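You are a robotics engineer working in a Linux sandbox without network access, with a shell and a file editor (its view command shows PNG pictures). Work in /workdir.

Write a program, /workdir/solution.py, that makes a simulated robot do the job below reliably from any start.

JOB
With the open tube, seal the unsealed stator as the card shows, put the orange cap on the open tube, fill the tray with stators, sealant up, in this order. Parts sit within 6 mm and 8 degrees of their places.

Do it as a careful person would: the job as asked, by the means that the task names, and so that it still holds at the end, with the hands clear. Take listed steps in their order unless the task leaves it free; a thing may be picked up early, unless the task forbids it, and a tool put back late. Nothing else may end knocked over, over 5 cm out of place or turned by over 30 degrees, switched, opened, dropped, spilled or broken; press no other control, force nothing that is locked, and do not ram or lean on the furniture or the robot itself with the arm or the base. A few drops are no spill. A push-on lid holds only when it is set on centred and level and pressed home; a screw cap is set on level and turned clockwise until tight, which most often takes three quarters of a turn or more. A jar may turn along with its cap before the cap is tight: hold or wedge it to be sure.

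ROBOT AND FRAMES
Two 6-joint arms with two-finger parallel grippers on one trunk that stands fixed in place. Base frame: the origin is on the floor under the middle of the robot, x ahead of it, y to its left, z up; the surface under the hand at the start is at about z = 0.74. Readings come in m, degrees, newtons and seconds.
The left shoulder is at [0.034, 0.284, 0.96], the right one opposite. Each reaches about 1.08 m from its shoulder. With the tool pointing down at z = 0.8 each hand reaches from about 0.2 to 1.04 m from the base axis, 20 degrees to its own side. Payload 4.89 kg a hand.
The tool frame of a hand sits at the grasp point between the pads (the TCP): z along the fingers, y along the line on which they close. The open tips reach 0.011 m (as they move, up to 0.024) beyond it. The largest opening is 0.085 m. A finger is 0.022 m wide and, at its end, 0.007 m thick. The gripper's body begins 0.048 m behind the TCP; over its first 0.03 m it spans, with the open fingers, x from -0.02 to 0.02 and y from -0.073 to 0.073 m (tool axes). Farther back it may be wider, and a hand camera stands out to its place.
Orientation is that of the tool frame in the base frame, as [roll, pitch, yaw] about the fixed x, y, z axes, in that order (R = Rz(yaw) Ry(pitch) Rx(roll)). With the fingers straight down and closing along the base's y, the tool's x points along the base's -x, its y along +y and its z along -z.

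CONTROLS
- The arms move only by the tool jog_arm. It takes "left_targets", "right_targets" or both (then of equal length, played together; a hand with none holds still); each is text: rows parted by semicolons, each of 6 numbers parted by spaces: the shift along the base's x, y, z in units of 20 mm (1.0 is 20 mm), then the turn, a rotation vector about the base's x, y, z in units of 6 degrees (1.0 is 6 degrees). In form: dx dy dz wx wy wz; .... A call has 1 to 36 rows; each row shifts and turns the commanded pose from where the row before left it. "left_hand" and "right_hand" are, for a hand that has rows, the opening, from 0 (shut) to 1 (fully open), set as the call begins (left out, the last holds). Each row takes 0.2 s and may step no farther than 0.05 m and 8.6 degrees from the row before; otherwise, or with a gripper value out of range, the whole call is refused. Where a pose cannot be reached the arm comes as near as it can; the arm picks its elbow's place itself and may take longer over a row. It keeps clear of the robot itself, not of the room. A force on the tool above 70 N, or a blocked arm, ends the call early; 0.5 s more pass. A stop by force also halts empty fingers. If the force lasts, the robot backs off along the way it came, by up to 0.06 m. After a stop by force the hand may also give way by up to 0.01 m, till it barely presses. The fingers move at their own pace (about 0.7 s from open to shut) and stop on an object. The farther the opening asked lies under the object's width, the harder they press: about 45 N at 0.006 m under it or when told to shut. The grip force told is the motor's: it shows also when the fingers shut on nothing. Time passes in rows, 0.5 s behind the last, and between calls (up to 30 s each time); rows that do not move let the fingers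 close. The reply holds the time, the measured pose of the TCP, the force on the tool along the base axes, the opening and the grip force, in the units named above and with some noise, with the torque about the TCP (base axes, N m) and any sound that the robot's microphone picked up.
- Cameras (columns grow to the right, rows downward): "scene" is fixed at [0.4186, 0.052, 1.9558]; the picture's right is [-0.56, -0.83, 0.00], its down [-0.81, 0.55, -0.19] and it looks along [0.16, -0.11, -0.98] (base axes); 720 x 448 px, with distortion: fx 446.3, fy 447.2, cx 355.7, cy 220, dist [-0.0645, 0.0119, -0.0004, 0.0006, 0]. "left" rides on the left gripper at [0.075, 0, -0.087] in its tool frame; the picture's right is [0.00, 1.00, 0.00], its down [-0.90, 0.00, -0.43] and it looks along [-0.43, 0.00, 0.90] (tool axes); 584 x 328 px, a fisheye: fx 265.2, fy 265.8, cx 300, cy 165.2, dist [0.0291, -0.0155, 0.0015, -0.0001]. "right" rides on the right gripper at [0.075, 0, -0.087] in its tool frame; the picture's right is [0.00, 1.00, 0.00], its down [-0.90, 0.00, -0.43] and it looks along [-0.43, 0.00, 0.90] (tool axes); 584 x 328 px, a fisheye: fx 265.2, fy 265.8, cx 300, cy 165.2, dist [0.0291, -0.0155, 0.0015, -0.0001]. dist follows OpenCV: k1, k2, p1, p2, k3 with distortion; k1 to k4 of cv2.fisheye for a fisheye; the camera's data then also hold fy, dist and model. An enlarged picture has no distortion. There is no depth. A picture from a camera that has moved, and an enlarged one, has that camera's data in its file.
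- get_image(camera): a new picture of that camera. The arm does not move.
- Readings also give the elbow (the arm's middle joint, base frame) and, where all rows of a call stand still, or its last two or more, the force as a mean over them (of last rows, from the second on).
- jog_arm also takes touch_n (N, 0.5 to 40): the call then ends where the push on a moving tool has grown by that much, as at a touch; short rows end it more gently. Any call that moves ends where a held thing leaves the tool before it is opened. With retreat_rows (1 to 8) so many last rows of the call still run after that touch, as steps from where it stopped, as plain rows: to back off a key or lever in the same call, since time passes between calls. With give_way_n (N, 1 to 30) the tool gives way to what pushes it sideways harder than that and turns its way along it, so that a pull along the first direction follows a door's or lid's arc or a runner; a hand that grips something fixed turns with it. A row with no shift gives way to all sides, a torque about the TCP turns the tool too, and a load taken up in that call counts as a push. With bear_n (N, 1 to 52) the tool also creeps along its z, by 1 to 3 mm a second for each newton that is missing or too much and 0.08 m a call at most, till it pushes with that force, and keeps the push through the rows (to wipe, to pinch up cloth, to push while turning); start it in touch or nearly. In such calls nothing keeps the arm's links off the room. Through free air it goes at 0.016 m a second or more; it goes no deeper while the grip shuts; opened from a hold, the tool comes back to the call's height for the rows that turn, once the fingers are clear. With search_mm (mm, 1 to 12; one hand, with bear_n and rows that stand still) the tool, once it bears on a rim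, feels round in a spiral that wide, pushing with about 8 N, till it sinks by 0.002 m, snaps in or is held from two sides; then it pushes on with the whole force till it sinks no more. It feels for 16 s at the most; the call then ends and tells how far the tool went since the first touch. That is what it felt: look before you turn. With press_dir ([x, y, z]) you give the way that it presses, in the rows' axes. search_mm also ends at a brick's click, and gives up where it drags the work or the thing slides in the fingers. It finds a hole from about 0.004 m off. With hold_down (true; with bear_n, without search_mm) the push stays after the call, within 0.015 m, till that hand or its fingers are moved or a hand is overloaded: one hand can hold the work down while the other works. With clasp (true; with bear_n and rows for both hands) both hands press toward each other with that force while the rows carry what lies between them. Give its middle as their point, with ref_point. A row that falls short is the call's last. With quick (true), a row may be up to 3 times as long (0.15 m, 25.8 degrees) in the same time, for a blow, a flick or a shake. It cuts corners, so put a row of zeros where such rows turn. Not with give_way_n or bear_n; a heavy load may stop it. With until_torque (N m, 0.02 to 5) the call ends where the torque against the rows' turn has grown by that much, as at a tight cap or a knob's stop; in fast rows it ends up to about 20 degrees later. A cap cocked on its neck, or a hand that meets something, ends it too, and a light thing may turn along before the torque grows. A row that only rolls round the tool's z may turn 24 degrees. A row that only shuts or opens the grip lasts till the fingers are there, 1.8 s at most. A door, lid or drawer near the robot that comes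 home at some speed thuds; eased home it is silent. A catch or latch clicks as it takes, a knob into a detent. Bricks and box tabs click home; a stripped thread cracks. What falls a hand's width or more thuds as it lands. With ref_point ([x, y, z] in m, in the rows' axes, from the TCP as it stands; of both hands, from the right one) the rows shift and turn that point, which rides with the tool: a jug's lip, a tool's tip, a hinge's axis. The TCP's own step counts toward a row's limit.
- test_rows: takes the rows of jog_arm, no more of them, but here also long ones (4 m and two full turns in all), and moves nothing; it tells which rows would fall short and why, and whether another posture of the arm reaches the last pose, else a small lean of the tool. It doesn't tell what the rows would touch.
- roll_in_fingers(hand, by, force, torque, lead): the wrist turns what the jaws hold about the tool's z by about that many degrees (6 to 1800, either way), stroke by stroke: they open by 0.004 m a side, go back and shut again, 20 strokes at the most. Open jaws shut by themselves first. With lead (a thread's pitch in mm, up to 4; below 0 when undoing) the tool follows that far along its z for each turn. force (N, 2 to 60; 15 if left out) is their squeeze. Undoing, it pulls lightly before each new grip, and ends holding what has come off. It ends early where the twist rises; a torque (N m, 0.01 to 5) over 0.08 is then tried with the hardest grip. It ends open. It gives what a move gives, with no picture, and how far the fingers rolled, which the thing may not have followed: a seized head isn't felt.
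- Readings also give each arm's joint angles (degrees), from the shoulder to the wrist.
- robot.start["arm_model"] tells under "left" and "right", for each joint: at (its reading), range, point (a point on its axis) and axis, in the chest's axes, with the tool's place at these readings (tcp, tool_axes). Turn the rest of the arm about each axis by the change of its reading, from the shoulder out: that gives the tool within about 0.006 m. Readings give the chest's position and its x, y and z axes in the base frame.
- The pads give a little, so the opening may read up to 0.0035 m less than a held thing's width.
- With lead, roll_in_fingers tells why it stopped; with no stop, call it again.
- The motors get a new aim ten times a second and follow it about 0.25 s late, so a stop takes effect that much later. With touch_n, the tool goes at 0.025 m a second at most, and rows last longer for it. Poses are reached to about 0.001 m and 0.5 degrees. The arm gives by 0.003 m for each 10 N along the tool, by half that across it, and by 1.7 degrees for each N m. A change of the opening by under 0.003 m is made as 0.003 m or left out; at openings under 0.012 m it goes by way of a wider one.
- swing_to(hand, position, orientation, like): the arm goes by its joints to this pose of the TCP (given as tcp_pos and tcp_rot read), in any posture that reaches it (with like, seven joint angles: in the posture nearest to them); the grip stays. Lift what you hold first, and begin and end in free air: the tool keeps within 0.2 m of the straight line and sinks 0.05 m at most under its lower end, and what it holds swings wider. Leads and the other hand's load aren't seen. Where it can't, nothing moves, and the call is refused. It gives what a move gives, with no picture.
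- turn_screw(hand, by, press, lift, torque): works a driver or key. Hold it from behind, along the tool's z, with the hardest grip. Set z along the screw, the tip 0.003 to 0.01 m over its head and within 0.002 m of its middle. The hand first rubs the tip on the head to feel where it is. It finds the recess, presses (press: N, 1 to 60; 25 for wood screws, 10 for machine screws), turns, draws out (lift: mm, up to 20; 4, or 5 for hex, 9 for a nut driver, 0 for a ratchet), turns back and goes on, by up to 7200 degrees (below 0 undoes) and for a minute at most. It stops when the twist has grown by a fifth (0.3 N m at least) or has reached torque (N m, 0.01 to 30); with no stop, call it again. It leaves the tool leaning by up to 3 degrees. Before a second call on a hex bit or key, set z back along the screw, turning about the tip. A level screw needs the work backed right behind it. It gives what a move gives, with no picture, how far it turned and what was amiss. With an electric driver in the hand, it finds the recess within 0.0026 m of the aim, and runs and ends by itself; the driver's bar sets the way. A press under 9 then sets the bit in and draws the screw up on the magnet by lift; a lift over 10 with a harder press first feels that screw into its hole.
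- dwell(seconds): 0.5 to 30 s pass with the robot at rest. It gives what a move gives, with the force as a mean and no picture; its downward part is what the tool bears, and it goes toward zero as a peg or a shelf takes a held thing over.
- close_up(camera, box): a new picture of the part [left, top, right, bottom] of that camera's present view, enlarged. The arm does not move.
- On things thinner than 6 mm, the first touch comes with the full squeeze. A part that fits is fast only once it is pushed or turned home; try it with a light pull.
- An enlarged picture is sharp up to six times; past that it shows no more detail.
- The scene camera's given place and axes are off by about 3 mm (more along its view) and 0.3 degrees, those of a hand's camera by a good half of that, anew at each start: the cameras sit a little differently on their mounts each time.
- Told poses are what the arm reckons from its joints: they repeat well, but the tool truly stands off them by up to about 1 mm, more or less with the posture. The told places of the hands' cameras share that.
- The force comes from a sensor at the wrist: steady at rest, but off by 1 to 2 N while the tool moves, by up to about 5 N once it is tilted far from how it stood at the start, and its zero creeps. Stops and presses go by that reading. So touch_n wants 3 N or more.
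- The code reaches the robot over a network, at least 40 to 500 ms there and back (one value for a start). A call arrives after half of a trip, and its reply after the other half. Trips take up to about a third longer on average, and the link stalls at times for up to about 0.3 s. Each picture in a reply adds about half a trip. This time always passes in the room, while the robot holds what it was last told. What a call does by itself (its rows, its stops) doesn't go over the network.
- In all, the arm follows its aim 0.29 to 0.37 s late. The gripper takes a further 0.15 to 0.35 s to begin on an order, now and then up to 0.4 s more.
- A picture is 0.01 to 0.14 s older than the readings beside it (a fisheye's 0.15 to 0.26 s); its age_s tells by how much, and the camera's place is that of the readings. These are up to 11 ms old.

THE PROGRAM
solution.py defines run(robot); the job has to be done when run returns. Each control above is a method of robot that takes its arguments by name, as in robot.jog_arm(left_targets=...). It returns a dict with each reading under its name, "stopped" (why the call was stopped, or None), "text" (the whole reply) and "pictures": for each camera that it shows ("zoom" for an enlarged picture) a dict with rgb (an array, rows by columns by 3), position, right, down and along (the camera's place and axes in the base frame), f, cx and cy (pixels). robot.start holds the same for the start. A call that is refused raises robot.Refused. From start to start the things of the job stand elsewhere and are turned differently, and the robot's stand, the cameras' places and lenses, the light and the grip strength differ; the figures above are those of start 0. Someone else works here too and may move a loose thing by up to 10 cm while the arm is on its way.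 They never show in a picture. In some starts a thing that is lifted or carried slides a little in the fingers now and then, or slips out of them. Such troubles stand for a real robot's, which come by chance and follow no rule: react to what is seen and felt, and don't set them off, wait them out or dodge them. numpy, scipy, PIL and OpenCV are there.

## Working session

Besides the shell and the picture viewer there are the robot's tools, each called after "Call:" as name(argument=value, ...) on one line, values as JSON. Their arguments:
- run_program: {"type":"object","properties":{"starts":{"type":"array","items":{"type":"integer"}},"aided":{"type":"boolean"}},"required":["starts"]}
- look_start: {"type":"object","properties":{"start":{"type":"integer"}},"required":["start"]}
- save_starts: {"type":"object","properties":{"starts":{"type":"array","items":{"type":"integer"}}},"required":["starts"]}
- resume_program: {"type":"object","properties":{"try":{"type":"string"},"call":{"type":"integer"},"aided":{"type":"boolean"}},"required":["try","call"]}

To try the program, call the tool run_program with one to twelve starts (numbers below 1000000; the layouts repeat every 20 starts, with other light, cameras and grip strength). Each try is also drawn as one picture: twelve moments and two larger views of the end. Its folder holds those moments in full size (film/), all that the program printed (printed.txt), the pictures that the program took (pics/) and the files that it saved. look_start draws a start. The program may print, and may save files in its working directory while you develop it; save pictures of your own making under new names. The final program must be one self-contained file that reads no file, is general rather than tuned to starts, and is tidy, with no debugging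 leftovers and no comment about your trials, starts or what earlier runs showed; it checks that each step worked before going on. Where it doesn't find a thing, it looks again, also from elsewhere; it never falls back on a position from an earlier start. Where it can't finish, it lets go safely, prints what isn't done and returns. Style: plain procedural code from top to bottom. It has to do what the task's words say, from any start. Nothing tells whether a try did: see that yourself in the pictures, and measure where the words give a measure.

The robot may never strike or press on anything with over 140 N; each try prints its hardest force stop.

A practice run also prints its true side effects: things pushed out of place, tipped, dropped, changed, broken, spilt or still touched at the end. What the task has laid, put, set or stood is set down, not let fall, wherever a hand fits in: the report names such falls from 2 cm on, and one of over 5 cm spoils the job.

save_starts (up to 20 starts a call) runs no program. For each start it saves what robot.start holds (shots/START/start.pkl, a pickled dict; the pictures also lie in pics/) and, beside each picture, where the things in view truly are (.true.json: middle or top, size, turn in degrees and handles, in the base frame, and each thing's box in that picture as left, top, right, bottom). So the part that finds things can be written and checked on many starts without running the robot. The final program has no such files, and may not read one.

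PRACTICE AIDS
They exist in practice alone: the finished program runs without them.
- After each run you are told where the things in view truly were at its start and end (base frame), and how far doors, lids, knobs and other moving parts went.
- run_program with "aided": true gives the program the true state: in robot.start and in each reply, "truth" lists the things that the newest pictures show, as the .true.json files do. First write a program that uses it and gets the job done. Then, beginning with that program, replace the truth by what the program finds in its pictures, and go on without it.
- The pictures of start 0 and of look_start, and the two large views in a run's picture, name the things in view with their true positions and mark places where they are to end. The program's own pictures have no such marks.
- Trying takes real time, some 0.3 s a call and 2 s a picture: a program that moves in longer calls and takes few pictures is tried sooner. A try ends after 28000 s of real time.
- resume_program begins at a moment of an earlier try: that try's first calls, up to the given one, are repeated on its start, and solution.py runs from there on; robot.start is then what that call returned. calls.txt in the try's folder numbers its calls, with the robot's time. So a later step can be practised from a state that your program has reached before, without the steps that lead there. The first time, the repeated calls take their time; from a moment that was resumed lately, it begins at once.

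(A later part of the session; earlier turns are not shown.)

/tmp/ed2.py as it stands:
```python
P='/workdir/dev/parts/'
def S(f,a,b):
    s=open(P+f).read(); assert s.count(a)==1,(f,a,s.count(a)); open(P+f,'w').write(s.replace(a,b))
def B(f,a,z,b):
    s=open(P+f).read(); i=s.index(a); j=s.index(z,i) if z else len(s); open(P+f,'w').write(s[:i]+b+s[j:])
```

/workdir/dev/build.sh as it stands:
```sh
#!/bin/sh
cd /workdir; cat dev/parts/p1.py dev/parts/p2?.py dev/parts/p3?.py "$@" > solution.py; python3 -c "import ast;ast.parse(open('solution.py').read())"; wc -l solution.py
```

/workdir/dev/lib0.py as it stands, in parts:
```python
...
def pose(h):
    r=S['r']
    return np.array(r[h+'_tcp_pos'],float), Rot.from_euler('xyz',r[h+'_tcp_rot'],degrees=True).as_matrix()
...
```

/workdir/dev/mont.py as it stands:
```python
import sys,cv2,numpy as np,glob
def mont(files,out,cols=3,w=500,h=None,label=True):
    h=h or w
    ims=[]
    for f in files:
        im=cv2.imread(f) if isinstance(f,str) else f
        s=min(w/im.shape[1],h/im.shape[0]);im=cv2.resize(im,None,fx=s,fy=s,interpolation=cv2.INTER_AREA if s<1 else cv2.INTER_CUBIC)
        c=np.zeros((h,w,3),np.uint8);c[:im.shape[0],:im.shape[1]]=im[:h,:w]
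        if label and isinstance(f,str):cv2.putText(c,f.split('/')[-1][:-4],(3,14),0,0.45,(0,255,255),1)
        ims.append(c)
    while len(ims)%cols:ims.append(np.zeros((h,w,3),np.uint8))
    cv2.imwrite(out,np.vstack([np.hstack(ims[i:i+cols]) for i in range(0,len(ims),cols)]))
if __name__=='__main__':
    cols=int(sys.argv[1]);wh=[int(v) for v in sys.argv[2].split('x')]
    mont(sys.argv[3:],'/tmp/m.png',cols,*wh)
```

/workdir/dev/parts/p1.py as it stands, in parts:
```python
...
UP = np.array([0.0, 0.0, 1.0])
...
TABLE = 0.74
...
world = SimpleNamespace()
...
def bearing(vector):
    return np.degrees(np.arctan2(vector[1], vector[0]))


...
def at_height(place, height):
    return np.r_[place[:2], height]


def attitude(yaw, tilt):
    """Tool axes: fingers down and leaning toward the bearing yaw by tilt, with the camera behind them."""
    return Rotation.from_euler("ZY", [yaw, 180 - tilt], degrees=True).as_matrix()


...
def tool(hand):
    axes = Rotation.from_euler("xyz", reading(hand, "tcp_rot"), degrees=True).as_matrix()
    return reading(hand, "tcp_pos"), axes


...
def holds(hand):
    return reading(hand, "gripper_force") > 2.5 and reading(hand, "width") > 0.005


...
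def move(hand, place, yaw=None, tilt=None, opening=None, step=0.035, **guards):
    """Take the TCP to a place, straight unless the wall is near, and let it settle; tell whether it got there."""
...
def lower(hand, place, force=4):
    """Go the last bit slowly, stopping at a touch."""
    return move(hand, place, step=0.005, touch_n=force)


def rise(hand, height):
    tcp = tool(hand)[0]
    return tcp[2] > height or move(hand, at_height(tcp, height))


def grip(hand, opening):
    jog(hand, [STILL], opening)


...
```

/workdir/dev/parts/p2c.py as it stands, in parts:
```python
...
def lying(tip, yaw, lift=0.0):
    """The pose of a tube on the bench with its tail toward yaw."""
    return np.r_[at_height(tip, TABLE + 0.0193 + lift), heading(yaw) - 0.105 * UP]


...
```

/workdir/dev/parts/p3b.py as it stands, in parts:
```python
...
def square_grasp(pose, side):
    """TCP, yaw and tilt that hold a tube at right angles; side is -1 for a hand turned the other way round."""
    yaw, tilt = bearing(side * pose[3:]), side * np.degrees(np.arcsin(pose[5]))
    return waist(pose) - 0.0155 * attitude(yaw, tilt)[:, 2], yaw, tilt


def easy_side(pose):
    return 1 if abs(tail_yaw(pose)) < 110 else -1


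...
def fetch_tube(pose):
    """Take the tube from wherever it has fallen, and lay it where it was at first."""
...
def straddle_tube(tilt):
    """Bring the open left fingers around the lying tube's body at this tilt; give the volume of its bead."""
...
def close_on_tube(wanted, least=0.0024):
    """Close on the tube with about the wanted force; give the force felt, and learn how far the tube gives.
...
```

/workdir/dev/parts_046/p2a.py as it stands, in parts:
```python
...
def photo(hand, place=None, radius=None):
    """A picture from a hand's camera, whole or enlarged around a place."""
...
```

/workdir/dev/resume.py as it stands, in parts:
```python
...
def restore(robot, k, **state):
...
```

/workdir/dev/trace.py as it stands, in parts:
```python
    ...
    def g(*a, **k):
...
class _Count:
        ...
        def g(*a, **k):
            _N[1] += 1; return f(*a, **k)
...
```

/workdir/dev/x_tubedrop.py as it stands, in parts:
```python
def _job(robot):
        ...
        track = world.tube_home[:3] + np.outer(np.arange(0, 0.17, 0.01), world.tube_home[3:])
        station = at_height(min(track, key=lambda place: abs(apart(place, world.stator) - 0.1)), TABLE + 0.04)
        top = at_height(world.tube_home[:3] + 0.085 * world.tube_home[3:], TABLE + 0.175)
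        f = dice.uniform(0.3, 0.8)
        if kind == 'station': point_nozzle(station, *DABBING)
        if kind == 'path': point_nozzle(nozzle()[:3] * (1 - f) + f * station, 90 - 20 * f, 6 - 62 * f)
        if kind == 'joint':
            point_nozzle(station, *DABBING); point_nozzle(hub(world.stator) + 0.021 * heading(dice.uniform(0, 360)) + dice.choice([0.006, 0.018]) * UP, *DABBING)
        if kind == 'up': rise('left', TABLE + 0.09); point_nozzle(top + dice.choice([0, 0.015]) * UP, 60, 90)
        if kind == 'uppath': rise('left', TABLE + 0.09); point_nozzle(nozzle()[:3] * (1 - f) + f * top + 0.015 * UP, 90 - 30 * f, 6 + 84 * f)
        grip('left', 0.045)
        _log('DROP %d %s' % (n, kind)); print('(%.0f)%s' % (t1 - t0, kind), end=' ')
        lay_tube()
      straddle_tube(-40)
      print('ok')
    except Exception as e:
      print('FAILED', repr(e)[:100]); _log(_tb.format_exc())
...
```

Call:
run_program(starts=[0,2,3,16,17,18])

```text
start 0: the program ran to its end; ended at 906 s after 352 calls; force stops 0; side effects: batch tube broken; harm booked: stray ml (test bench, law seal: unset to 2.2307); picture: runs/047_start0/film.png
truly, at the start (base frame, m): open tube middle [0.429, -0.012, 0.75], turned -92.0 degrees; unsealed stator middle [0.441, -0.189, 0.753], turned -22.0 degrees; taped stator middle [0.517, 0.164, 0.753], turned 3.0 degrees; taped stator middle [0.658, 0.178, 0.753], turned -105.0 degrees; taped stator middle [0.843, 0.174, 0.753], turned 89.0 degrees; taped stator middle [0.452, 0.286, 0.753], turned -117.0 degrees; taped stator middle [0.585, 0.366, 0.753], turned -1.0 degrees; taped stator middle [0.854, 0.331, 0.753], turned 65.0 degrees; taped stator middle [0.455, -0.439, 0.753], turned -119.0 degrees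; taped stator middle [0.648, -0.455, 0.753], turned 0.0 degrees; taped stator middle [0.778, -0.485, 0.753], turned -63.0 degrees; taped stator middle [0.442, -0.596, 0.753], turned -85.0 degrees; taped stator middle [0.601, -0.616, 0.753], turned 15.0 degrees; orange cap middle [0.396, -0.318, 0.76], turned -96.0 degrees; batch stator tray middle [0.71, -0.13, 0.758], turned 0.0 degrees
truly, at the end (base frame, m): open tube middle [0.505, -0.118, 0.75], turned 94.0 degrees; unsealed stator middle [0.442, -0.188, 0.753], turned -22.0 degrees; taped stator middle [0.517, 0.164, 0.753], turned 3.0 degrees; taped stator middle [0.658, 0.178, 0.753], turned -105.0 degrees; taped stator middle [0.843, 0.174, 0.753], turned 89.0 degrees; taped stator middle [0.452, 0.286, 0.753], turned -117.0 degrees; taped stator middle [0.585, 0.366, 0.753], turned -1.0 degrees; taped stator middle [0.854, 0.331, 0.753], turned 65.0 degrees; taped stator middle [0.455, -0.439, 0.753], turned -119.0 degrees; taped stator middle [0.648, -0.455, 0.753], turned 0.0 degrees; taped stator middle [0.778, -0.485, 0.753], turned -63.0 degrees; taped stator middle [0.442, -0.596, 0.753], turned -85.0 degrees; taped stator middle [0.601, -0.616, 0.753], turned 15.0 degrees; yellow plug middle [0.435, 0.53, 0.746], turned 90.0 degrees; green plug middle [0.5, 0.54, 0.746], turned 90.0 degrees; orange cap middle [0.396, -0.318, 0.76], turned -96.0 degrees
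(41)station (152)up (94)path (107)joint FAILED RuntimeError('the tube was not found')

start 2: the program ran to its end; ended at 690 s after 263 calls; force stops 1, the hardest at 70 N; side effects: batch tube broken; harm booked: stray ml (test bench, law seal: unset to 1.4858); picture: runs/047_start2/film.png
truly, at the start (base frame, m): open tube middle [0.455, 0.099, 0.75], turned -82.0 degrees; unsealed stator middle [0.449, -0.102, 0.753], turned 65.0 degrees; taped stator middle [0.491, 0.265, 0.753], turned 5.0 degrees; taped stator middle [0.603, 0.311, 0.753], turned -101.0 degrees; taped stator middle [0.744, 0.267, 0.753], turned -111.0 degrees; taped stator middle [0.456, 0.432, 0.753], turned 130.0 degrees; taped stator middle [0.672, 0.47, 0.753], turned -30.0 degrees; taped stator middle [0.93, 0.38, 0.753], turned 22.0 degrees; taped stator middle [0.449, -0.309, 0.753], turned -85.0 degrees; taped stator middle [0.607, -0.37, 0.753], turned 26.0 degrees; taped stator middle [0.816, -0.365, 0.753], turned -165.0 degrees; taped stator middle [0.486, -0.439, 0.753], turned 22.0 degrees; taped stator middle [0.624, -0.548, 0.753], turned -73.0 degrees; orange cap middle [0.476, -0.208, 0.76], turned -86.0 degrees; batch stator tray middle [0.71, -0.03, 0.758], turned 0.0 degrees
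truly, at the end (base frame, m): open tube middle [0.501, -0.034, 0.75], turned 103.0 degrees; unsealed stator middle [0.449, -0.102, 0.753], turned 65.0 degrees; taped stator middle [0.491, 0.265, 0.753], turned 5.0 degrees; taped stator middle [0.603, 0.311, 0.753], turned -101.0 degrees; taped stator middle [0.744, 0.267, 0.753], turned -111.0 degrees; taped stator middle [0.456, 0.432, 0.753], turned 130.0 degrees; taped stator middle [0.672, 0.47, 0.753], turned -30.0 degrees; taped stator middle [0.93, 0.38, 0.753], turned 22.0 degrees; taped stator middle [0.449, -0.309, 0.753], turned -85.0 degrees; taped stator middle [0.607, -0.37, 0.753], turned 26.0 degrees; taped stator middle [0.816, -0.365, 0.753], turned -165.0 degrees; taped stator middle [0.486, -0.439, 0.753], turned 22.0 degrees; taped stator middle [0.624, -0.548, 0.753], turned -73.0 degrees; yellow plug middle [0.435, 0.63, 0.746], turned 90.0 degrees; orange cap middle [0.476, -0.208, 0.76], turned -86.0 degrees; green plug middle [0.5, 0.64, 0.746], turned 90.0 degrees
(41)station (42)up (93)joint FAILED RuntimeError('the tube was not found')

start 3: the program ran to its end; ended at 945 s after 437 calls; force stops 0; side effects: harm booked: stray ml (test bench, law seal: unset to 9.1302); picture: runs/047_start3/film.png
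truly, at the start (base frame, m): open tube middle [0.496, 0.051, 0.75], turned -80.0 degrees; unsealed stator middle [0.487, -0.155, 0.753], turned -94.0 degrees; taped stator middle [0.517, 0.279, 0.753], turned 64.0 degrees; taped stator middle [0.644, 0.216, 0.753], turned -84.0 degrees; taped stator middle [0.906, 0.233, 0.753], turned 61.0 degrees; taped stator middle [0.615, 0.486, 0.753], turned -20.0 degrees; taped stator middle [0.662, 0.336, 0.753], turned -40.0 degrees; taped stator middle [0.855, 0.406, 0.753], turned 88.0 degrees; taped stator middle [0.625, -0.418, 0.753], turned 130.0 degrees; taped stator middle [0.811, -0.385, 0.753], turned 104.0 degrees; taped stator middle [0.838, -0.536, 0.753], turned -93.0 degrees; taped stator middle [0.495, -0.599, 0.753], turned -95.0 degrees; taped stator middle [0.668, -0.544, 0.753], turned -112.0 degrees; orange cap middle [0.525, -0.256, 0.76], turned -84.0 degrees; batch stator tray middle [0.76, -0.08, 0.758], turned 0.0 degrees
truly, at the end (base frame, m): open tube middle [0.553, 0.038, 0.75], turned -82.0 degrees; unsealed stator middle [0.487, -0.155, 0.753], turned -94.0 degrees; taped stator middle [0.517, 0.279, 0.753], turned 64.0 degrees; taped stator middle [0.644, 0.216, 0.753], turned -84.0 degrees; taped stator middle [0.906, 0.233, 0.753], turned 61.0 degrees; taped stator middle [0.615, 0.486, 0.753], turned -20.0 degrees; taped stator middle [0.662, 0.336, 0.753], turned -40.0 degrees; taped stator middle [0.855, 0.406, 0.753], turned 88.0 degrees; taped stator middle [0.625, -0.418, 0.753], turned 130.0 degrees; taped stator middle [0.811, -0.385, 0.753], turned 104.0 degrees; taped stator middle [0.838, -0.536, 0.753], turned -93.0 degrees; taped stator middle [0.495, -0.599, 0.753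], turned -95.0 degrees; taped stator middle [0.668, -0.544, 0.753], turned -112.0 degrees; yellow plug middle [0.485, 0.58, 0.746], turned 90.0 degrees; green plug middle [0.55, 0.59, 0.746], turned 90.0 degrees; orange cap middle [0.525, -0.256, 0.76], turned -84.0 degrees
(42)uppath FAILED RuntimeError('the tube could not be reached')

start 16: the program ran to its end; ended at 402 s after 156 calls; force stops 0; side effects: batch tube broken; harm booked: stray ml (test bench, law seal: unset to 1.7309); picture: runs/047_start16/film.png
truly, at the start (base frame, m): open tube middle [0.431, 0.009, 0.75], turned -88.0 degrees; unsealed stator middle [0.392, -0.171, 0.753], turned 87.0 degrees; taped stator middle [0.404, 0.177, 0.753], turned 107.0 degrees; taped stator middle [0.608, 0.188, 0.753], turned -145.0 degrees; taped stator middle [0.811, 0.195, 0.753], turned 154.0 degrees; taped stator middle [0.408, 0.346, 0.753], turned -159.0 degrees; taped stator middle [0.567, 0.338, 0.753], turned -91.0 degrees; taped stator middle [0.676, 0.37, 0.753], turned 154.0 degrees; taped stator middle [0.453, -0.438, 0.753], turned -174.0 degrees; taped stator middle [0.585, -0.456, 0.753], turned 98.0 degrees; taped stator middle [0.727, -0.485, 0.753], turned 89.0 degrees; taped stator middle [0.396, -0.592, 0.753], turned -42.0 degrees; taped stator middle [0.585, -0.59, 0.753], turned -150.0 degrees; orange cap middle [0.42, -0.298, 0.76], turned -92.0 degrees; batch stator tray middle [0.66, -0.13, 0.758], turned 0.0 degrees
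truly, at the end (base frame, m): open tube middle [0.454, -0.06, 0.75], turned -87.0 degrees; unsealed stator middle [0.392, -0.171, 0.753], turned 87.0 degrees; taped stator middle [0.404, 0.177, 0.753], turned 107.0 degrees; taped stator middle [0.608, 0.188, 0.753], turned -145.0 degrees; taped stator middle [0.811, 0.195, 0.753], turned 154.0 degrees; taped stator middle [0.408, 0.346, 0.753], turned -159.0 degrees; taped stator middle [0.567, 0.338, 0.753], turned -91.0 degrees; taped stator middle [0.676, 0.37, 0.753], turned 154.0 degrees; taped stator middle [0.453, -0.438, 0.753], turned -174.0 degrees; taped stator middle [0.585, -0.456, 0.753], turned 98.0 degrees; taped stator middle [0.727, -0.485, 0.753], turned 89.0 degrees; taped stator middle [0.396, -0.592, 0.753], turned -42.0 degrees; taped stator middle [0.585, -0.59, 0.753], turned -150.0 degrees; yellow plug middle [0.385, 0.53, 0.746], turned 90.0 degrees; green plug middle [0.45, 0.54, 0.746], turned 90.0 degrees; white plug middle [0.515, 0.53, 0.746], turned 90.0 degrees
(39)joint FAILED RuntimeError('the tube was not found')

start 17: the program ran to its end; ended at 511 s after 169 calls; force stops 0; side effects: none; picture: runs/047_start17/film.png
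truly, at the start (base frame, m): open tube middle [0.437, 0.172, 0.75], turned -84.0 degrees; unsealed stator middle [0.436, 0.004, 0.753], turned -18.0 degrees; taped stator middle [0.451, 0.345, 0.753], turned 137.0 degrees; taped stator middle [0.658, 0.316, 0.753], turned -82.0 degrees; taped stator middle [0.848, 0.336, 0.753], turned -28.0 degrees; taped stator middle [0.454, 0.496, 0.753], turned -71.0 degrees; taped stator middle [0.614, 0.478, 0.753], turned -30.0 degrees; taped stator middle [0.737, 0.521, 0.753], turned 76.0 degrees; taped stator middle [0.758, -0.31, 0.753], turned 52.0 degrees; taped stator middle [0.606, -0.294, 0.753], turned -56.0 degrees; taped stator middle [0.596, -0.465, 0.753], turned 108.0 degrees; taped stator middle [0.484, -0.476, 0.753], turned -173.0 degrees; taped stator middle [0.455, -0.233, 0.753], turned -102.0 degrees; orange cap middle [0.448, -0.135, 0.76], turned -88.0 degrees; batch stator tray middle [0.71, 0.02, 0.758], turned 0.0 degrees
truly, at the end (base frame, m): open tube middle [0.435, 0.172, 0.826], turned -120.0 degrees; unsealed stator middle [0.435, 0.003, 0.753], turned -18.0 degrees; taped stator middle [0.451, 0.345, 0.753], turned 137.0 degrees; taped stator middle [0.658, 0.316, 0.753], turned -82.0 degrees; taped stator middle [0.848, 0.336, 0.753], turned -28.0 degrees; taped stator middle [0.454, 0.496, 0.753], turned -71.0 degrees; taped stator middle [0.614, 0.478, 0.753], turned -30.0 degrees; taped stator middle [0.737, 0.521, 0.753], turned 76.0 degrees; taped stator middle [0.758, -0.31, 0.753], turned 52.0 degrees; taped stator middle [0.606, -0.294, 0.753], turned -56.0 degrees; taped stator middle [0.596, -0.465, 0.753], turned 108.0 degrees; taped stator middle [0.484, -0.476, 0.753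], turned -173.0 degrees; taped stator middle [0.455, -0.233, 0.753], turned -102.0 degrees; orange cap middle [0.448, -0.135, 0.76], turned -88.0 degrees; yellow plug middle [0.435, 0.68, 0.746], turned 90.0 degrees; green plug middle [0.5, 0.69, 0.746], turned 90.0 degrees
(41)joint (90)uppath (168)up FAILED RuntimeError('the tube was not found')

start 18: the program ran to its end; ended at 966 s after 360 calls; force stops 0; side effects: none; picture: runs/047_start18/film.png
truly, at the start (base frame, m): open tube middle [0.479, -0.048, 0.75], turned -79.0 degrees; unsealed stator middle [0.484, -0.21, 0.753], turned 2.0 degrees; taped stator middle [0.481, 0.118, 0.753], turned 177.0 degrees; taped stator middle [0.588, 0.111, 0.753], turned -95.0 degrees; taped stator middle [0.881, 0.122, 0.753], turned -32.0 degrees; taped stator middle [0.566, 0.339, 0.753], turned 45.0 degrees; taped stator middle [0.706, 0.218, 0.753], turned 154.0 degrees; taped stator middle [0.952, 0.251, 0.753], turned 143.0 degrees; taped stator middle [0.531, -0.509, 0.753], turned -120.0 degrees; taped stator middle [0.653, -0.507, 0.753], turned 8.0 degrees; taped stator middle [0.776, -0.487, 0.753], turned 138.0 degrees; taped stator middle [0.518, -0.658, 0.753], turned -65.0 degrees; taped stator middle [0.718, -0.649, 0.753], turned -155.0 degrees; orange cap middle [0.513, -0.353, 0.76], turned -83.0 degrees; batch stator tray middle [0.76, -0.18, 0.758], turned 0.0 degrees
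truly, at the end (base frame, m): open tube middle [0.479, -0.047, 0.75], turned -80.0 degrees; unsealed stator middle [0.484, -0.211, 0.753], turned 2.0 degrees; taped stator middle [0.481, 0.118, 0.753], turned 177.0 degrees; taped stator middle [0.588, 0.111, 0.753], turned -95.0 degrees; taped stator middle [0.881, 0.122, 0.753], turned -32.0 degrees; taped stator middle [0.566, 0.339, 0.753], turned 45.0 degrees; taped stator middle [0.706, 0.218, 0.753], turned 154.0 degrees; taped stator middle [0.952, 0.251, 0.753], turned 143.0 degrees; taped stator middle [0.531, -0.509, 0.753], turned -120.0 degrees; taped stator middle [0.653, -0.507, 0.753], turned 8.0 degrees; taped stator middle [0.776, -0.487, 0.753], turned 138.0 degrees; taped stator middle [0.518, -0.658, 0.753], turned -65.0 degrees; taped stator middle [0.718, -0.649, 0.753], turned -155.0 degrees; yellow plug middle [0.485, 0.48, 0.746], turned 90.0 degrees; green plug middle [0.55, 0.49, 0.746], turned 90.0 degrees; orange cap middle [0.513, -0.353, 0.76], turned -83.0 degrees
nolift (45)joint (90)uppath (88)station (86)up (133)path (91)joint (90)uppath (90)station ok
```

```bash
cd /workdir; for k in 16; do echo == $k; awk '/DROP/{n++} n>=1' runs/047_start$k/log.txt | grep -v "fit tube_model" | cut -c1-170 | head -50; done; for k in 3; do echo == $k; awk '/DROP/{n++} n>=1' runs/047_start$k/log.txt | grep -v "fit tube_model" | cut -c1-170 | head -50; done
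```

```text
== 16
  91.5 #37 DROP 0 joint
  91.5 #37 > lay_tube ()
  92.4 #38  grip l 0.0450 w0.0451 g0.0
  92.4 #38 < lay_tube None
  93.3 #39 grip l 0.0450 w0.0451 g0.1
  93.3 #39 > find_tube ()
  98.2 #40  move r [ 0.42   -0.4772  1.08  ] [0. 0.] err [0.2 0.  0. ] F[ 0.8  0.5 -0.5] w0.0851 g0.0
  99.5 #41  move l [ 0.4191 -0.1209  0.86  ] [70. 22.] err [0.2 0.3 0.4] F[-2.  -0.3  0.5] w0.0451 g0.0
 103.2 #42  move l [ 0.5152 -0.0804  1.0595] [  0. -25.] err [ 0.7 -0.5 -0.5] F[ 0.3 -1.2 -0.6] w0.0451 g0.2
 122.2 #44  move l [ 0.4916 -0.0688  0.92  ] [91.  0.] err [0.1 0.4 0.8] F[-0.3  0.5  0.9] w0.0451 g0.2
 124.0 #46  move l [ 0.4116 -0.0712  0.92  ] [92. -0.] err [ 0.4  0.2 -0.2] F[ 0.   0.4 -0.4] w0.0451 g0.1
 124.0 #47 < find_tube [ 0.4545 -0.1452  0.7574 -0.0172  0.9938 -0.1103]
 124.0 #47 > fetch_tube ([ 0.4545 -0.1452  0.7574 -0.0172  0.9938 -0.1103])
 126.9 #48  move l [ 0.4531 -0.0655  0.8041] [91. -6.] err [-0.4  0.3 -0. ] F[0.1 0.9 0.9] w0.0451 g0.0
 128.4 #49  NOTE ['stopped in row 5 (left hand): the force on the tool changed by as much as was asked; the commanded pose now li']
 128.4 #49  move l [ 0.4531 -0.0655  0.7641] [91. -6.] err [-0.2  0.  27.7] F[0.5 0.7 0.4] w0.0451 g0.2 FAIL
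 128.4 #49  > lift_tube ()
 129.9 #50   grip l 0.0268 w0.0274 g0.0
 129.9 #50   < close_on_tube 0.0
 131.2 #51   grip l 0.0360 w0.0363 g0.1
 132.6 #52   grip l 0.0254 w0.0252 g0.0
 132.6 #52   < close_on_tube 0.0
 133.9 #53   grip l 0.0360 w0.0363 g0.0
 135.4 #54   grip l 0.0240 w0.0244 g0.0
 135.4 #54   < close_on_tube 0.0
 136.7 #55   grip l 0.0360 w0.0363 g0.1
 138.0 #56   grip l 0.0226 w0.0226 g0.0
 138.0 #56   < close_on_tube 0.0
 139.3 #57   grip l 0.0360 w0.0363 g0.2
 140.8 #58   grip l 0.0211 w0.0211 g0.1
 140.8 #58   < close_on_tube 0.1
 142.1 #59   grip l 0.0360 w0.0363 g0.0
 143.4 #60   grip l 0.0196 w0.0192 g0.0
 143.4 #60   < close_on_tube 0.0
 144.7 #61   grip l 0.0360 w0.0363 g0.1
 146.0 #62   grip l 0.0181 w0.0185 g0.0
 146.0 #62   < close_on_tube 0.0
 147.3 #63   grip l 0.0360 w0.0363 g0.1
 148.7 #64   grip l 0.0166 w0.0163 g0.1
 148.7 #64   < close_on_tube 0.1
 150.2 #65   grip l 0.0360 w0.0363 g0.1
 151.7 #66   grip l 0.0151 w0.0152 g0.0
 151.7 #66   < close_on_tube 0.0
 153.2 #67   grip l 0.0360 w0.0363 g0.0
 154.7 #68   grip l 0.0136 w0.0133 g0.1
 154.7 #68   < close_on_tube 0.1
 156.0 #69   grip l 0.0360 w0.0363 g0.1
 156.0 #69  < lift_tube False
 157.1 #70  grip l 0.0450 w0.0451 g0.0
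 158.6 #71  move l [ 0.4526 -0.0653  0.86  ] [91. -6.] err [0.1 0.  0.1] F[ 0.2  0.9 -0.3] w0.0451 g0.0
== 3
  98.9 #39 DROP 0 uppath
  98.9 #39 > lay_tube ()
 100.0 #40  grip l 0.0450 w0.0451 g0.0
 100.0 #40 < lay_tube None
 101.0 #41 grip l 0.0450 w0.0451 g0.1
 101.0 #41 > find_tube ()
 106.0 #42  move r [ 0.42   -0.4264  1.08  ] [-0. -0.] err [ 0.5  0.4 -0.2] F[-0.9 -0.1  0. ] w0.0853 g0.1
 107.5 #43  move l [0.5175 0.0673 0.86  ] [ 71. -43.] err [-0.5  0.6 -0.4] F[-0.7 -1.7 -0.2] w0.0451 g0.0
 110.9 #44  move l [0.6073 0.0929 1.0595] [ -0. -25.] err [0.8 0.4 0.5] F[-0.9 -0.3 -0.8] w0.0451 g0.1
 131.0 #46  move l [0.5946 0.0271 0.92  ] [95.  0.] err [-0.3 -0.3  0.5] F[ 0.3 -0.2  0.5] w0.0451 g0.0
 133.2 #48  move l [0.5149 0.0198 0.92  ] [95.  0.] err [-0.8  0.5 -0.3] F[0.  0.1 0.2] w0.0451 g0.0
 133.2 #49 < find_tube [ 0.5614 -0.0525  0.7587 -0.0834  0.9903 -0.1112]
 133.2 #49 > fetch_tube ([ 0.5614 -0.0525  0.7587 -0.0834  0.9903 -0.1112])
 136.4 #50  move l [0.5547 0.027  0.8054] [95. -6.] err [ 0.2 -0.1  0.2] F[-0.3  0.1  0.1] w0.0451 g0.0
 137.9 #51  NOTE ['stopped in row 4 (left hand): the force on the tool changed by as much as was asked; the commanded pose now li']
 137.9 #51  move l [0.5547 0.027  0.7654] [95. -6.] err [ 0.1 -0.2 32.7] F[ 0.1 -0.6  1.3] w0.0451 g0.1 FAIL
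 137.9 #51  > lift_tube ()
 139.4 #52   grip l 0.0272 w0.0273 g0.1
 139.4 #52   < close_on_tube 0.1
 140.8 #53   grip l 0.0360 w0.0359 g0.1
 142.2 #54   grip l 0.0258 w0.0260 g0.1
 142.2 #54   < close_on_tube 0.1
 143.7 #55   grip l 0.0360 w0.0359 g0.1
 145.1 #56   grip l 0.0243 w0.0239 g0.1
 145.1 #56   < close_on_tube 0.1
 146.9 #57   grip l 0.0360 w0.0359 g0.0
 148.4 #58   grip l 0.0228 w0.0231 g0.0
 148.4 #58   < close_on_tube 0.0
 149.8 #59   grip l 0.0360 w0.0359 g0.1
 151.3 #60   grip l 0.0213 w0.0212 g0.0
 151.3 #60   < close_on_tube 0.0
 152.7 #61   grip l 0.0360 w0.0359 g0.0
 154.3 #62   grip l 0.0198 w0.0199 g0.0
 154.3 #62   < close_on_tube 0.0
 156.0 #63   grip l 0.0360 w0.0359 g0.0
 157.4 #64   grip l 0.0183 w0.0181 g0.1
 157.4 #64   < close_on_tube 0.1
 158.9 #65   grip l 0.0360 w0.0359 g0.1
 160.5 #66   grip l 0.0168 w0.0172 g0.0
 160.5 #66   < close_on_tube 0.0
 161.9 #67   grip l 0.0360 w0.0359 g0.1
 163.4 #68   grip l 0.0153 w0.0151 g0.1
 163.4 #68   < close_on_tube 0.1
 164.9 #69   grip l 0.0360 w0.0359 g0.1
 166.3 #70   grip l 0.0138 w0.0141 g0.0
 166.3 #70   < close_on_tube 0.0
 168.0 #71   grip l 0.0360 w0.0359 g0.1
 168.0 #71  < lift_tube False
 169.4 #72  grip l 0.0450 w0.0451 g0.0
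 171.0 #73  move l [0.5548 0.027  0.86  ] [95. -7.] err [0.1 0.  0.5] F[ 0.1 -0.4 -0.2] w0.0451 g0.0
```

```bash
cd /workdir; grep -n -B6 -A3 "70 N\|above 70\|force limit\|too high" runs/047_start2/log.txt | cut -c1-200 | head -30; grep -n NOTE runs/047_start2/log.txt | cut -c1-170 | tail; echo; grep -n "g[1-9][0-9]\.[0-9]" runs/047_start{0,2,3,16}/log.txt | cut -c1-150 | head; echo; grep -m1 -A34 "> lift_tube" runs/047_start18/log.txt | grep "grip\|lift\|move\|NOTE" | cut -c1-150
```

```text
423- 410.6 #165 < find_tube [ 0.5238 -0.1202  0.7589 -0.2627  0.9593 -0.1034]
424- 410.6 #165 > fetch_tube ([ 0.5238 -0.1202  0.7589 -0.2627  0.9593 -0.1034])
425- 413.6 #166  move l [ 0.5027 -0.0433  0.8062] [105.  -6.] err [ 0.4 -0.3 -0.3] F[-0.3 -0.3  0.1] w0.0447 g0.0
426- 415.9 #167  NOTE ['stopped in row 9 (left hand): the force on the tool changed by as much as was asked; the commanded pose now li']
427- 415.9 #167  move l [ 0.5027 -0.0433  0.7662] [105.  -6.] err [ 0.5 -0.8  7.5] F[-0.4 -0.1  0.3] w0.0447 g0.0 FAIL
428- 415.9 #167  > lift_tube ()
429: 417.7 #168   NOTE ['stopped in row 1 (left hand): the force on the tool passed its limit at 70 N (the readings are from after the ']
430- 417.7 #168   grip l -0.0031 w0.0000 g27.8
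431- 417.7 #168   < close_on_tube 27.8
432- 419.2 #169   grip l 0.0360 w0.0360 g0.0
186: 195.2 #71  NOTE ['stopped in row 13 (left hand): the force on the tool changed by as much as was asked; the commanded pose now l']
280: 286.2 #103  NOTE ['stopped in row 6 (left hand): the force on the tool changed by as much as was asked; the commanded pose now li']
353: 349.7 #135  NOTE ['stopped in row 6 (left hand): the force on the tool changed by as much as was asked; the commanded pose now li']
426: 415.9 #167  NOTE ['stopped in row 9 (left hand): the force on the tool changed by as much as was asked; the commanded pose now li']
429: 417.7 #168   NOTE ['stopped in row 1 (left hand): the force on the tool passed its limit at 70 N (the readings are from after the ']

runs/047_start0/log.txt:80:  88.7 #33  grip l 0.0269 w0.0293 g10.7
runs/047_start0/log.txt:83:  91.8 #35  grip l 0.0270 w0.0293 g11.4
runs/047_start0/log.txt:86:  94.7 #37  grip l 0.0271 w0.0293 g11.3
runs/047_start0/log.txt:140: 146.8 #56   grip l 0.0272 w0.0295 g10.4
runs/047_start0/log.txt:143: 149.9 #58   grip l 0.0273 w0.0295 g10.6
runs/047_start0/log.txt:146: 152.6 #60   grip l 0.0274 w0.0295 g10.6
runs/047_start0/log.txt:196: 197.1 #77   grip l 0.0271 w0.0295 g10.8
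runs/047_start0/log.txt:202: 203.3 #81   grip l 0.0273 w0.0295 g10.7
runs/047_start0/log.txt:256: 258.3 #102  grip l 0.0271 w0.0295 g12.0
runs/047_start0/log.txt:259: 261.2 #104  grip l 0.0272 w0.0295 g12.0

  85.9 #34 > lift_tube ()
  87.4 #35  grip l 0.0269 w0.0293 g4.6
  88.6 #36  NOTE ['stopped in row 3 (left hand): the held thing left the tool; the commanded pose is now the measured one']
  88.6 #36  move l [ 0.4789 -0.045   0.7962] [100. -40.] err [-0.5  0.1 -0.7] F[-0.9 -0.9 -0.5] w0.0265 g0.0 FAIL
  88.6 #36 < lift_tube False
  89.9 #37 grip l 0.0450 w0.0452 g0.1
  94.8 #38  move r [ 0.42   -0.5225  1.08  ] [ 0. -0.] err [ 0.1 -0.  -0.2] F[-0.1  0.  -0.2] w0.0853 g0.1
  96.3 #39  move l [ 0.4786 -0.0449  0.86  ] [100. -40.] err [-0.2 -0.1  0. ] F[-1.  -0.7 -1.2] w0.0452 g0.0
 100.4 #40  move l [ 0.5618 -0.0555  1.0595] [ -0. -25.] err [ 0.5 -0.  -0.3] F[-0.2  0.1  0.5] w0.0452 g0.0
```

```bash
cd /workdir; cat > dev/lifts.py <<'EOF'
import sys,re,glob
out=[]
for f in sum((sorted(glob.glob(f'/workdir/runs/{p}_start*/log.txt')) for p in sys.argv[1:]),[]):
    L=open(f).read().split('\n'); cur=None; R=[]
    for l in L:
        if '> lift_tube' in l: cur=dict(g=None,t=None,slip='',inl=True); R.append(cur)
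        m=re.search(r'^ *([\d.]+) .*grip l \S+ w\S+ g([\d.]+)',l)
        if m and cur and cur['inl']: cur['g']=float(m.group(2)); cur['t']=float(m.group(1))
        if '< lift_tube' in l: cur['inl']=False
        if 'left the tool' in l and 'left hand' in l and cur: cur['slip']='!%.1fs'%(float(l.split()[0])-cur['t'])
        if '< lay_tube' in l or 'fill_tray' in l: cur=None
    print(f.split('/')[-2],' '.join('%.1f%s'%(r['g'],r['slip']) for r in R if r['g'] is not None))
EOF
python3 dev/lifts.py 041 043 046 047
```

```text
041_start0 6.0 7.7 8.0!4.4s 9.0 7.4 7.4 7.5 7.9 7.5 10.1!4.3s 10.1!1.3s 9.8 6.0 0.1 10.6!1.3s 9.2
041_start1 6.5 6.5 6.0 6.2 7.2 6.4 6.5 5.6 6.8 6.7 8.3 8.3
041_start4 5.3 5.7 5.5 5.9 7.3 5.7 6.2 5.2 6.0 5.9 7.2
041_start5 6.8 7.4 7.6 7.4 8.0!1.3s 5.6!3.8s 9.6 9.5 6.8 7.4 7.1 7.2 7.7
041_start6 8.8 8.1 5.5 5.6 5.9 5.5 8.4 8.4 8.1 7.8 8.3
041_start7 7.2 6.7 7.6 7.3 6.4 7.1 7.5 7.5 6.9 6.7 8.2
043_start108 6.2!1.3s 7.8 7.8 7.8 7.0 7.1 8.2!1.3s 7.6 6.9!7.0s 8.3 7.9 7.9 7.4 7.0 8.0
043_start109 8.1 6.3 5.8 6.7 6.4 6.8!3.4s 9.0 8.9 6.0!1.4s 8.0 6.5 8.1 6.2 6.5 7.6 5.2!1.3s 8.2 8.5 8.4!4.4s 5.9
043_start110 7.4 6.9 7.0 7.5 6.3 7.7 7.8 6.6 7.2 6.9 7.1 8.3
043_start111 8.1 8.2 8.5 7.8 7.7 8.4 8.9 7.9 6.7 7.5 6.6 7.5
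043_start112 9.0 7.7 6.7 8.8 7.5 6.6 6.8 7.5 7.6 7.9
043_start113 8.8 6.1 6.5 6.3 6.3 6.5 5.9 8.4 5.7 8.0
043_start114 8.9 7.5 9.2 8.1 9.0 8.1 7.6 8.2 6.8 7.0 7.3 8.4
043_start115 6.9 7.0!4.9s
046_start0 9.8 8.8 8.9
046_start16 9.7
046_start17 5.9 6.4 6.0 8.2 8.4 6.6!2.5s 5.2 6.5 8.1 8.8 5.4 6.1
046_start18 4.8!1.4s 7.9 8.2 4.9 4.7 7.7 6.9
046_start2 5.4
046_start3 6.9 5.7 5.3
047_start0 6.3 9.7!1.5s 6.1 9.7 5.6 6.1 6.3 8.0 0.1 0.1 0.1 0.0
047_start16 9.2 0.1 0.1
047_start17 7.7 7.2 7.5 5.8!1.3s 6.4!4.7s 8.5 7.6
047_start18 4.6!1.2s 7.7 7.1 9.1 5.9 6.9 7.7 8.9 5.6!9.3s 6.1 6.1 6.6 6.4!5.7s 7.1 8.1 6.0 5.2 6.9
047_start2 7.8 6.4 5.5 7.3 0.1 0.0 0.0 0.1
047_start3 8.7 0.1 0.0 0.2 0.0 0.0 0.0 0.0 0.1 0.0 0.0 0.0 0.1
```

```bash
cd /workdir; cat dev/resume.py; grep "mount\|< find_tube" runs/047_start16/log.txt | cut -c1-200 | (head -1; tail -1); cat > /tmp/e.py <<'EOF'
exec(open('/tmp/ed2.py').read())
B('p3b.py','def square_grasp','def easy_side','''def neck_grasp(pose, side):
    """TCP, yaw and tilt that hold a tube by its neck; side is -1 for a hand turned the other way round."""
    yaw, tilt = bearing(side * pose[3:]), side * np.degrees(np.arcsin(pose[5]))
    return pose[:3] + 0.034 * pose[3:] - 0.016 * attitude(yaw, tilt)[:, 2], yaw, tilt


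''')
S('p3b.py','square_grasp(pose, easy_side(pose))[1]','neck_grasp(pose, easy_side(pose))[1]')
B('p3b.py','def fetch_tube','def straddle_tube','''def fetch_tube(pose):
    """Take the tube by its neck, where the fingers need least room, and lay it where it was at first."""
    (tcp, *taken), (home, *laid) = (neck_grasp(tube, easy_side(pose)) for tube in (pose, world.tube_home))
    world.tube, height = pose, max(TABLE + 0.075, tcp[2] + 0.03)
    if move("left", tcp + 0.04 * UP, *taken, 0.021):
        lower("left", tcp)
        if tool("left")[0][2] < tcp[2] + 0.004:
            grip("left", 0.009)
            if rise("left", height) and holds("left") and move("left", at_height(home, height), *laid):
                lower("left", home, 3)
                world.tube = world.tube_home
            grip("left", 0.021)
    rise("left", TABLE + 0.12)


''')
S('p3b.py','''        world.girth -= 0.0015
''','''        world.girth = max(world.girth - 0.001, 0.027)
''')
EOF
python3 /tmp/e.py
```

```text
# ---- dev resume helper
import pickle as _pk
def restore(robot, k, **state):
    st = _pk.load(open(f'/workdir/shots/{k}/start.pkl', 'rb'))
    world.robot, world.readings, world.lens = robot, st, {}
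    for hand in BASES:
        view, (tcp, axes) = develop(st["pictures"][hand]), tool(hand)
        world.lens[hand] = dict(view, position=(view["position"] - tcp) @ axes, axes=axes.T @ view["axes"])
    world.mount_error = {h: np.zeros(3) for h in BASES}
    world.readings = robot.dwell(seconds=0.5)
    for n, v in state.items(): setattr(world, n, v)
  71.3 #28 < find_tube [ 0.4344 -0.0759  0.758  -0.0347  0.9931 -0.112 ]
```

```bash
cd /workdir; tail -1 runs/047_start16/log.txt | cut -c1-200; grep -m2 "spot_wall" runs/047_start16/log.txt; cat > dev/x_neck.py <<'EOF'

def _job(robot):
    restore(robot, 16, wall=-0.747, tray=np.array([0.66,-0.13,0.74,0,0,0]), tube_home=lying(np.array([0.4344,-0.0759,0]), 92), girth=0.0293, give=0.00017,
            mount_error={h: np.array(v) for h, v in MOUNTS.items()})
    pose = np.array([0.4545, -0.1452, 0.7574, -0.0172, 0.9938, -0.1103])
    _rise = rise
    def rise2(h, z):
        r = _rise(h, z); photo('left'); photo('left', tool('left')[0], 0.06); return r
    globals()['rise'] = rise2
    fetch_tube(pose)
    globals()['rise'] = _rise
    print(straddle_tube(-40), world.tube)
_run = _job
EOF
python3 - <<'EOF'
import re
l=open('/workdir/runs/047_start16/log.txt').read().strip().split('\n')[-1]
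m=l[l.index('{'):].replace('array','')
s=open('/workdir/dev/x_neck.py').read(); open('/workdir/dev/x_neck.py','w').write('\nMOUNTS='+m+'\n'+s)
EOF
dev/build.sh dev/resume.py dev/trace.py dev/x_neck.py
```

```text
 401.5 #156 mount {'left': array([-0.    ,  0.0006, -0.    ]), 'right': array([-0.001 ,  0.0014,  0.0022])}
   0.0 #0 < spot_wall (-0.7472,0.1166)
1241 solution.py
```

Call:
resume_program(try="047_start16", call=47)

```text
start 16: the program ran to its end; ended at 178 s after 27 calls; force stops 0; side effects: none; picture: runs/048_start16/film.png
truly, at the start (base frame, m): open tube middle [0.431, 0.009, 0.75], turned -88.0 degrees; unsealed stator middle [0.392, -0.171, 0.753], turned 87.0 degrees; taped stator middle [0.404, 0.177, 0.753], turned 107.0 degrees; taped stator middle [0.608, 0.188, 0.753], turned -145.0 degrees; taped stator middle [0.811, 0.195, 0.753], turned 154.0 degrees; taped stator middle [0.408, 0.346, 0.753], turned -159.0 degrees; taped stator middle [0.567, 0.338, 0.753], turned -91.0 degrees; taped stator middle [0.676, 0.37, 0.753], turned 154.0 degrees; taped stator middle [0.453, -0.438, 0.753], turned -174.0 degrees; taped stator middle [0.585, -0.456, 0.753], turned 98.0 degrees; taped stator middle [0.727, -0.485, 0.753], turned 89.0 degrees; taped stator middle [0.396, -0.592, 0.753], turned -42.0 degrees; taped stator middle [0.585, -0.59, 0.753], turned -150.0 degrees; orange cap middle [0.42, -0.298, 0.76], turned -92.0 degrees; batch stator tray middle [0.66, -0.13, 0.758], turned 0.0 degrees
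truly, at the end (base frame, m): open tube middle [0.432, 0.01, 0.75], turned -88.0 degrees; unsealed stator middle [0.392, -0.171, 0.753], turned 87.0 degrees; taped stator middle [0.404, 0.177, 0.753], turned 107.0 degrees; taped stator middle [0.608, 0.188, 0.753], turned -145.0 degrees; taped stator middle [0.811, 0.195, 0.753], turned 154.0 degrees; taped stator middle [0.408, 0.346, 0.753], turned -159.0 degrees; taped stator middle [0.567, 0.338, 0.753], turned -91.0 degrees; taped stator middle [0.676, 0.37, 0.753], turned 154.0 degrees; taped stator middle [0.453, -0.438, 0.753], turned -174.0 degrees; taped stator middle [0.585, -0.456, 0.753], turned 98.0 degrees; taped stator middle [0.727, -0.485, 0.753], turned 89.0 degrees; taped stator middle [0.396, -0.592, 0.753], turned -42.0 degrees; taped stator middle [0.585, -0.59, 0.753], turned -150.0 degrees; batch stator tray middle [0.663, -0.13, 0.758], turned 0.0 degrees; orange cap middle [0.42, -0.298, 0.76], turned -92.0 degrees
2.1452800000000005 [ 0.4352 -0.0762  0.7593 -0.038   0.9993 -0.105 ]
```

```bash
cd /workdir; grep -v "fit " runs/048_start16/log.txt | cut -c1-150 | head -22; ls runs/048_start16/pics | grep png | tr '\n' ' '; python3 dev/mont.py 4 450x330 $(ls runs/048_start16/pics/*.png | grep -v 000 | head -4)
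```

```text
 125.1 #1 > fetch_tube ([ 0.4545 -0.1452  0.7574 -0.0172  0.9938 -0.1103])
 127.0 #2  move l [ 0.4539 -0.1096  0.8096] [91. -6.] err [-0.1 -0.3 -0.1] F[0.5 0.4 0.6] w0.0211 g0.1
 129.5 #3  NOTE ['stopped in row 10 (left hand): the force on the tool changed by as much as was asked; the commanded pose now l']
 129.5 #3  move l [ 0.4539 -0.1096  0.7696] [91. -6.] err [ 0.1 -0.1  3.5] F[-0.1  1.   1.8] w0.0211 g0.7 FAIL
 130.8 #4  grip l 0.0090 w0.0118 g17.8
 132.3 #5  move l [ 0.454  -0.1097  0.815 ] [91. -6.] err [-0.4  0.  -0.4] F[0.3 0.1 0.1] w0.0118 g18.0
 134.2 #8  move l [ 0.4332 -0.0402  0.815 ] [92. -6.] err [ 0.2 -0.2  0.1] F[ 0.4  0.1 -0.5] w0.0118 g18.1
 137.0 #9  NOTE ['stopped in row 11 (left hand): the force on the tool changed by as much as was asked; the commanded pose now l']
 137.0 #9  move l [ 0.4332 -0.0402  0.7716] [92. -6.] err [ 0.3 -0.3  1.5] F[0.6 0.9 0.2] w0.0118 g17.8 FAIL
 138.3 #10  grip l 0.0210 w0.0207 g0.1
 140.0 #11  move l [ 0.4335 -0.0406  0.86  ] [92. -6.] err [ 0.   0.3 -0.3] F[0.1 0.4 0.2] w0.0211 g0.0
 140.0 #13 < fetch_tube None
 141.8 #14 grip l 0.0450 w0.0451 g0.1
 141.8 #14 > find_tube ()
 143.1 #15  move r [ 0.42  -0.477  1.08 ] [ 0. -0.] err [ 0.2 -0.1 -0.1] F[0.6 0.3 0.1] w0.0851 g0.2
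 144.4 #16  move l [ 0.4335 -0.0403  0.86  ] [92. -6.] err [ 0.   0.  -0.2] F[0.  0.3 0.3] w0.0451 g0.1
 148.3 #17  move l [0.5129 0.0026 1.0595] [ -0. -25.] err [0.3 0.2 0.9] F[-0.2 -0.7 -0.6] w0.0451 g0.0
 168.4 #19  move l [0.4719 0.0025 0.92  ] [92. -0.] err [-0.5  0.9  0.2] F[-0.6  0.1  0.8] w0.0448 g0.0
 170.2 #21  move l [ 0.3919 -0.0006  0.92  ] [92. -0.] err [-0.1 -0.5 -0.4] F[-0.2  0.5 -0.1] w0.0451 g0.0
 170.2 #22 < find_tube [ 0.4351 -0.0744  0.758  -0.0351  0.9927 -0.115 ]
 173.6 #23 move l [0.432  0.0134 0.8055] [ 92. -40.] err [-0.1 -0.4  0.9] F[3.  1.8 0.6] w0.0451 g0.1
 176.7 #24 move l [0.432  0.0134 0.7655] [ 92. -40.] err [-0.   0.1  0.1] F[3.6 1.2 0.9] w0.0448 g0.0
061_zoom.png 068_left.png 069_zoom.png 075_left.png 076_zoom.png 082_left.png 085_zoom.png 087_zoom.png 090_zoom.png 093_zoom.png 
```

View /tmp/m.png

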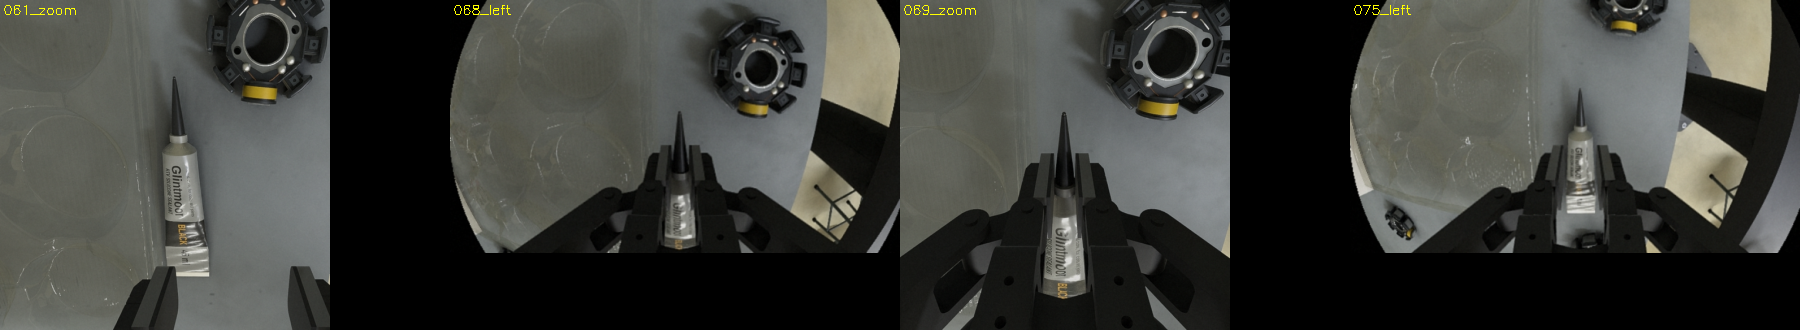

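```bash
cd /workdir; cat > /tmp/e.py <<'EOF'
exec(open('/tmp/ed2.py').read())
S('p3b.py','0.034 * pose[3:] - 0.016 *','0.034 * pose[3:] - 0.017 *')
S('p3b.py','*taken, 0.021)','*taken, 0.019)')
S('p3b.py','''            grip("left", 0.021)''','''            grip("left", 0.019)''')
S('p3b.py','if 4.5 < close_on_tube(6.8','if 5 < close_on_tube(7')
EOF
python3 /tmp/e.py; sed -i "s/top + dice.choice(\[0, 0.015\]) \* UP/top + 0.015 * UP/" dev/x_tubedrop.py; dev/build.sh dev/trace.py dev/x_tubedrop.py
```

```text
1248 solution.py
```

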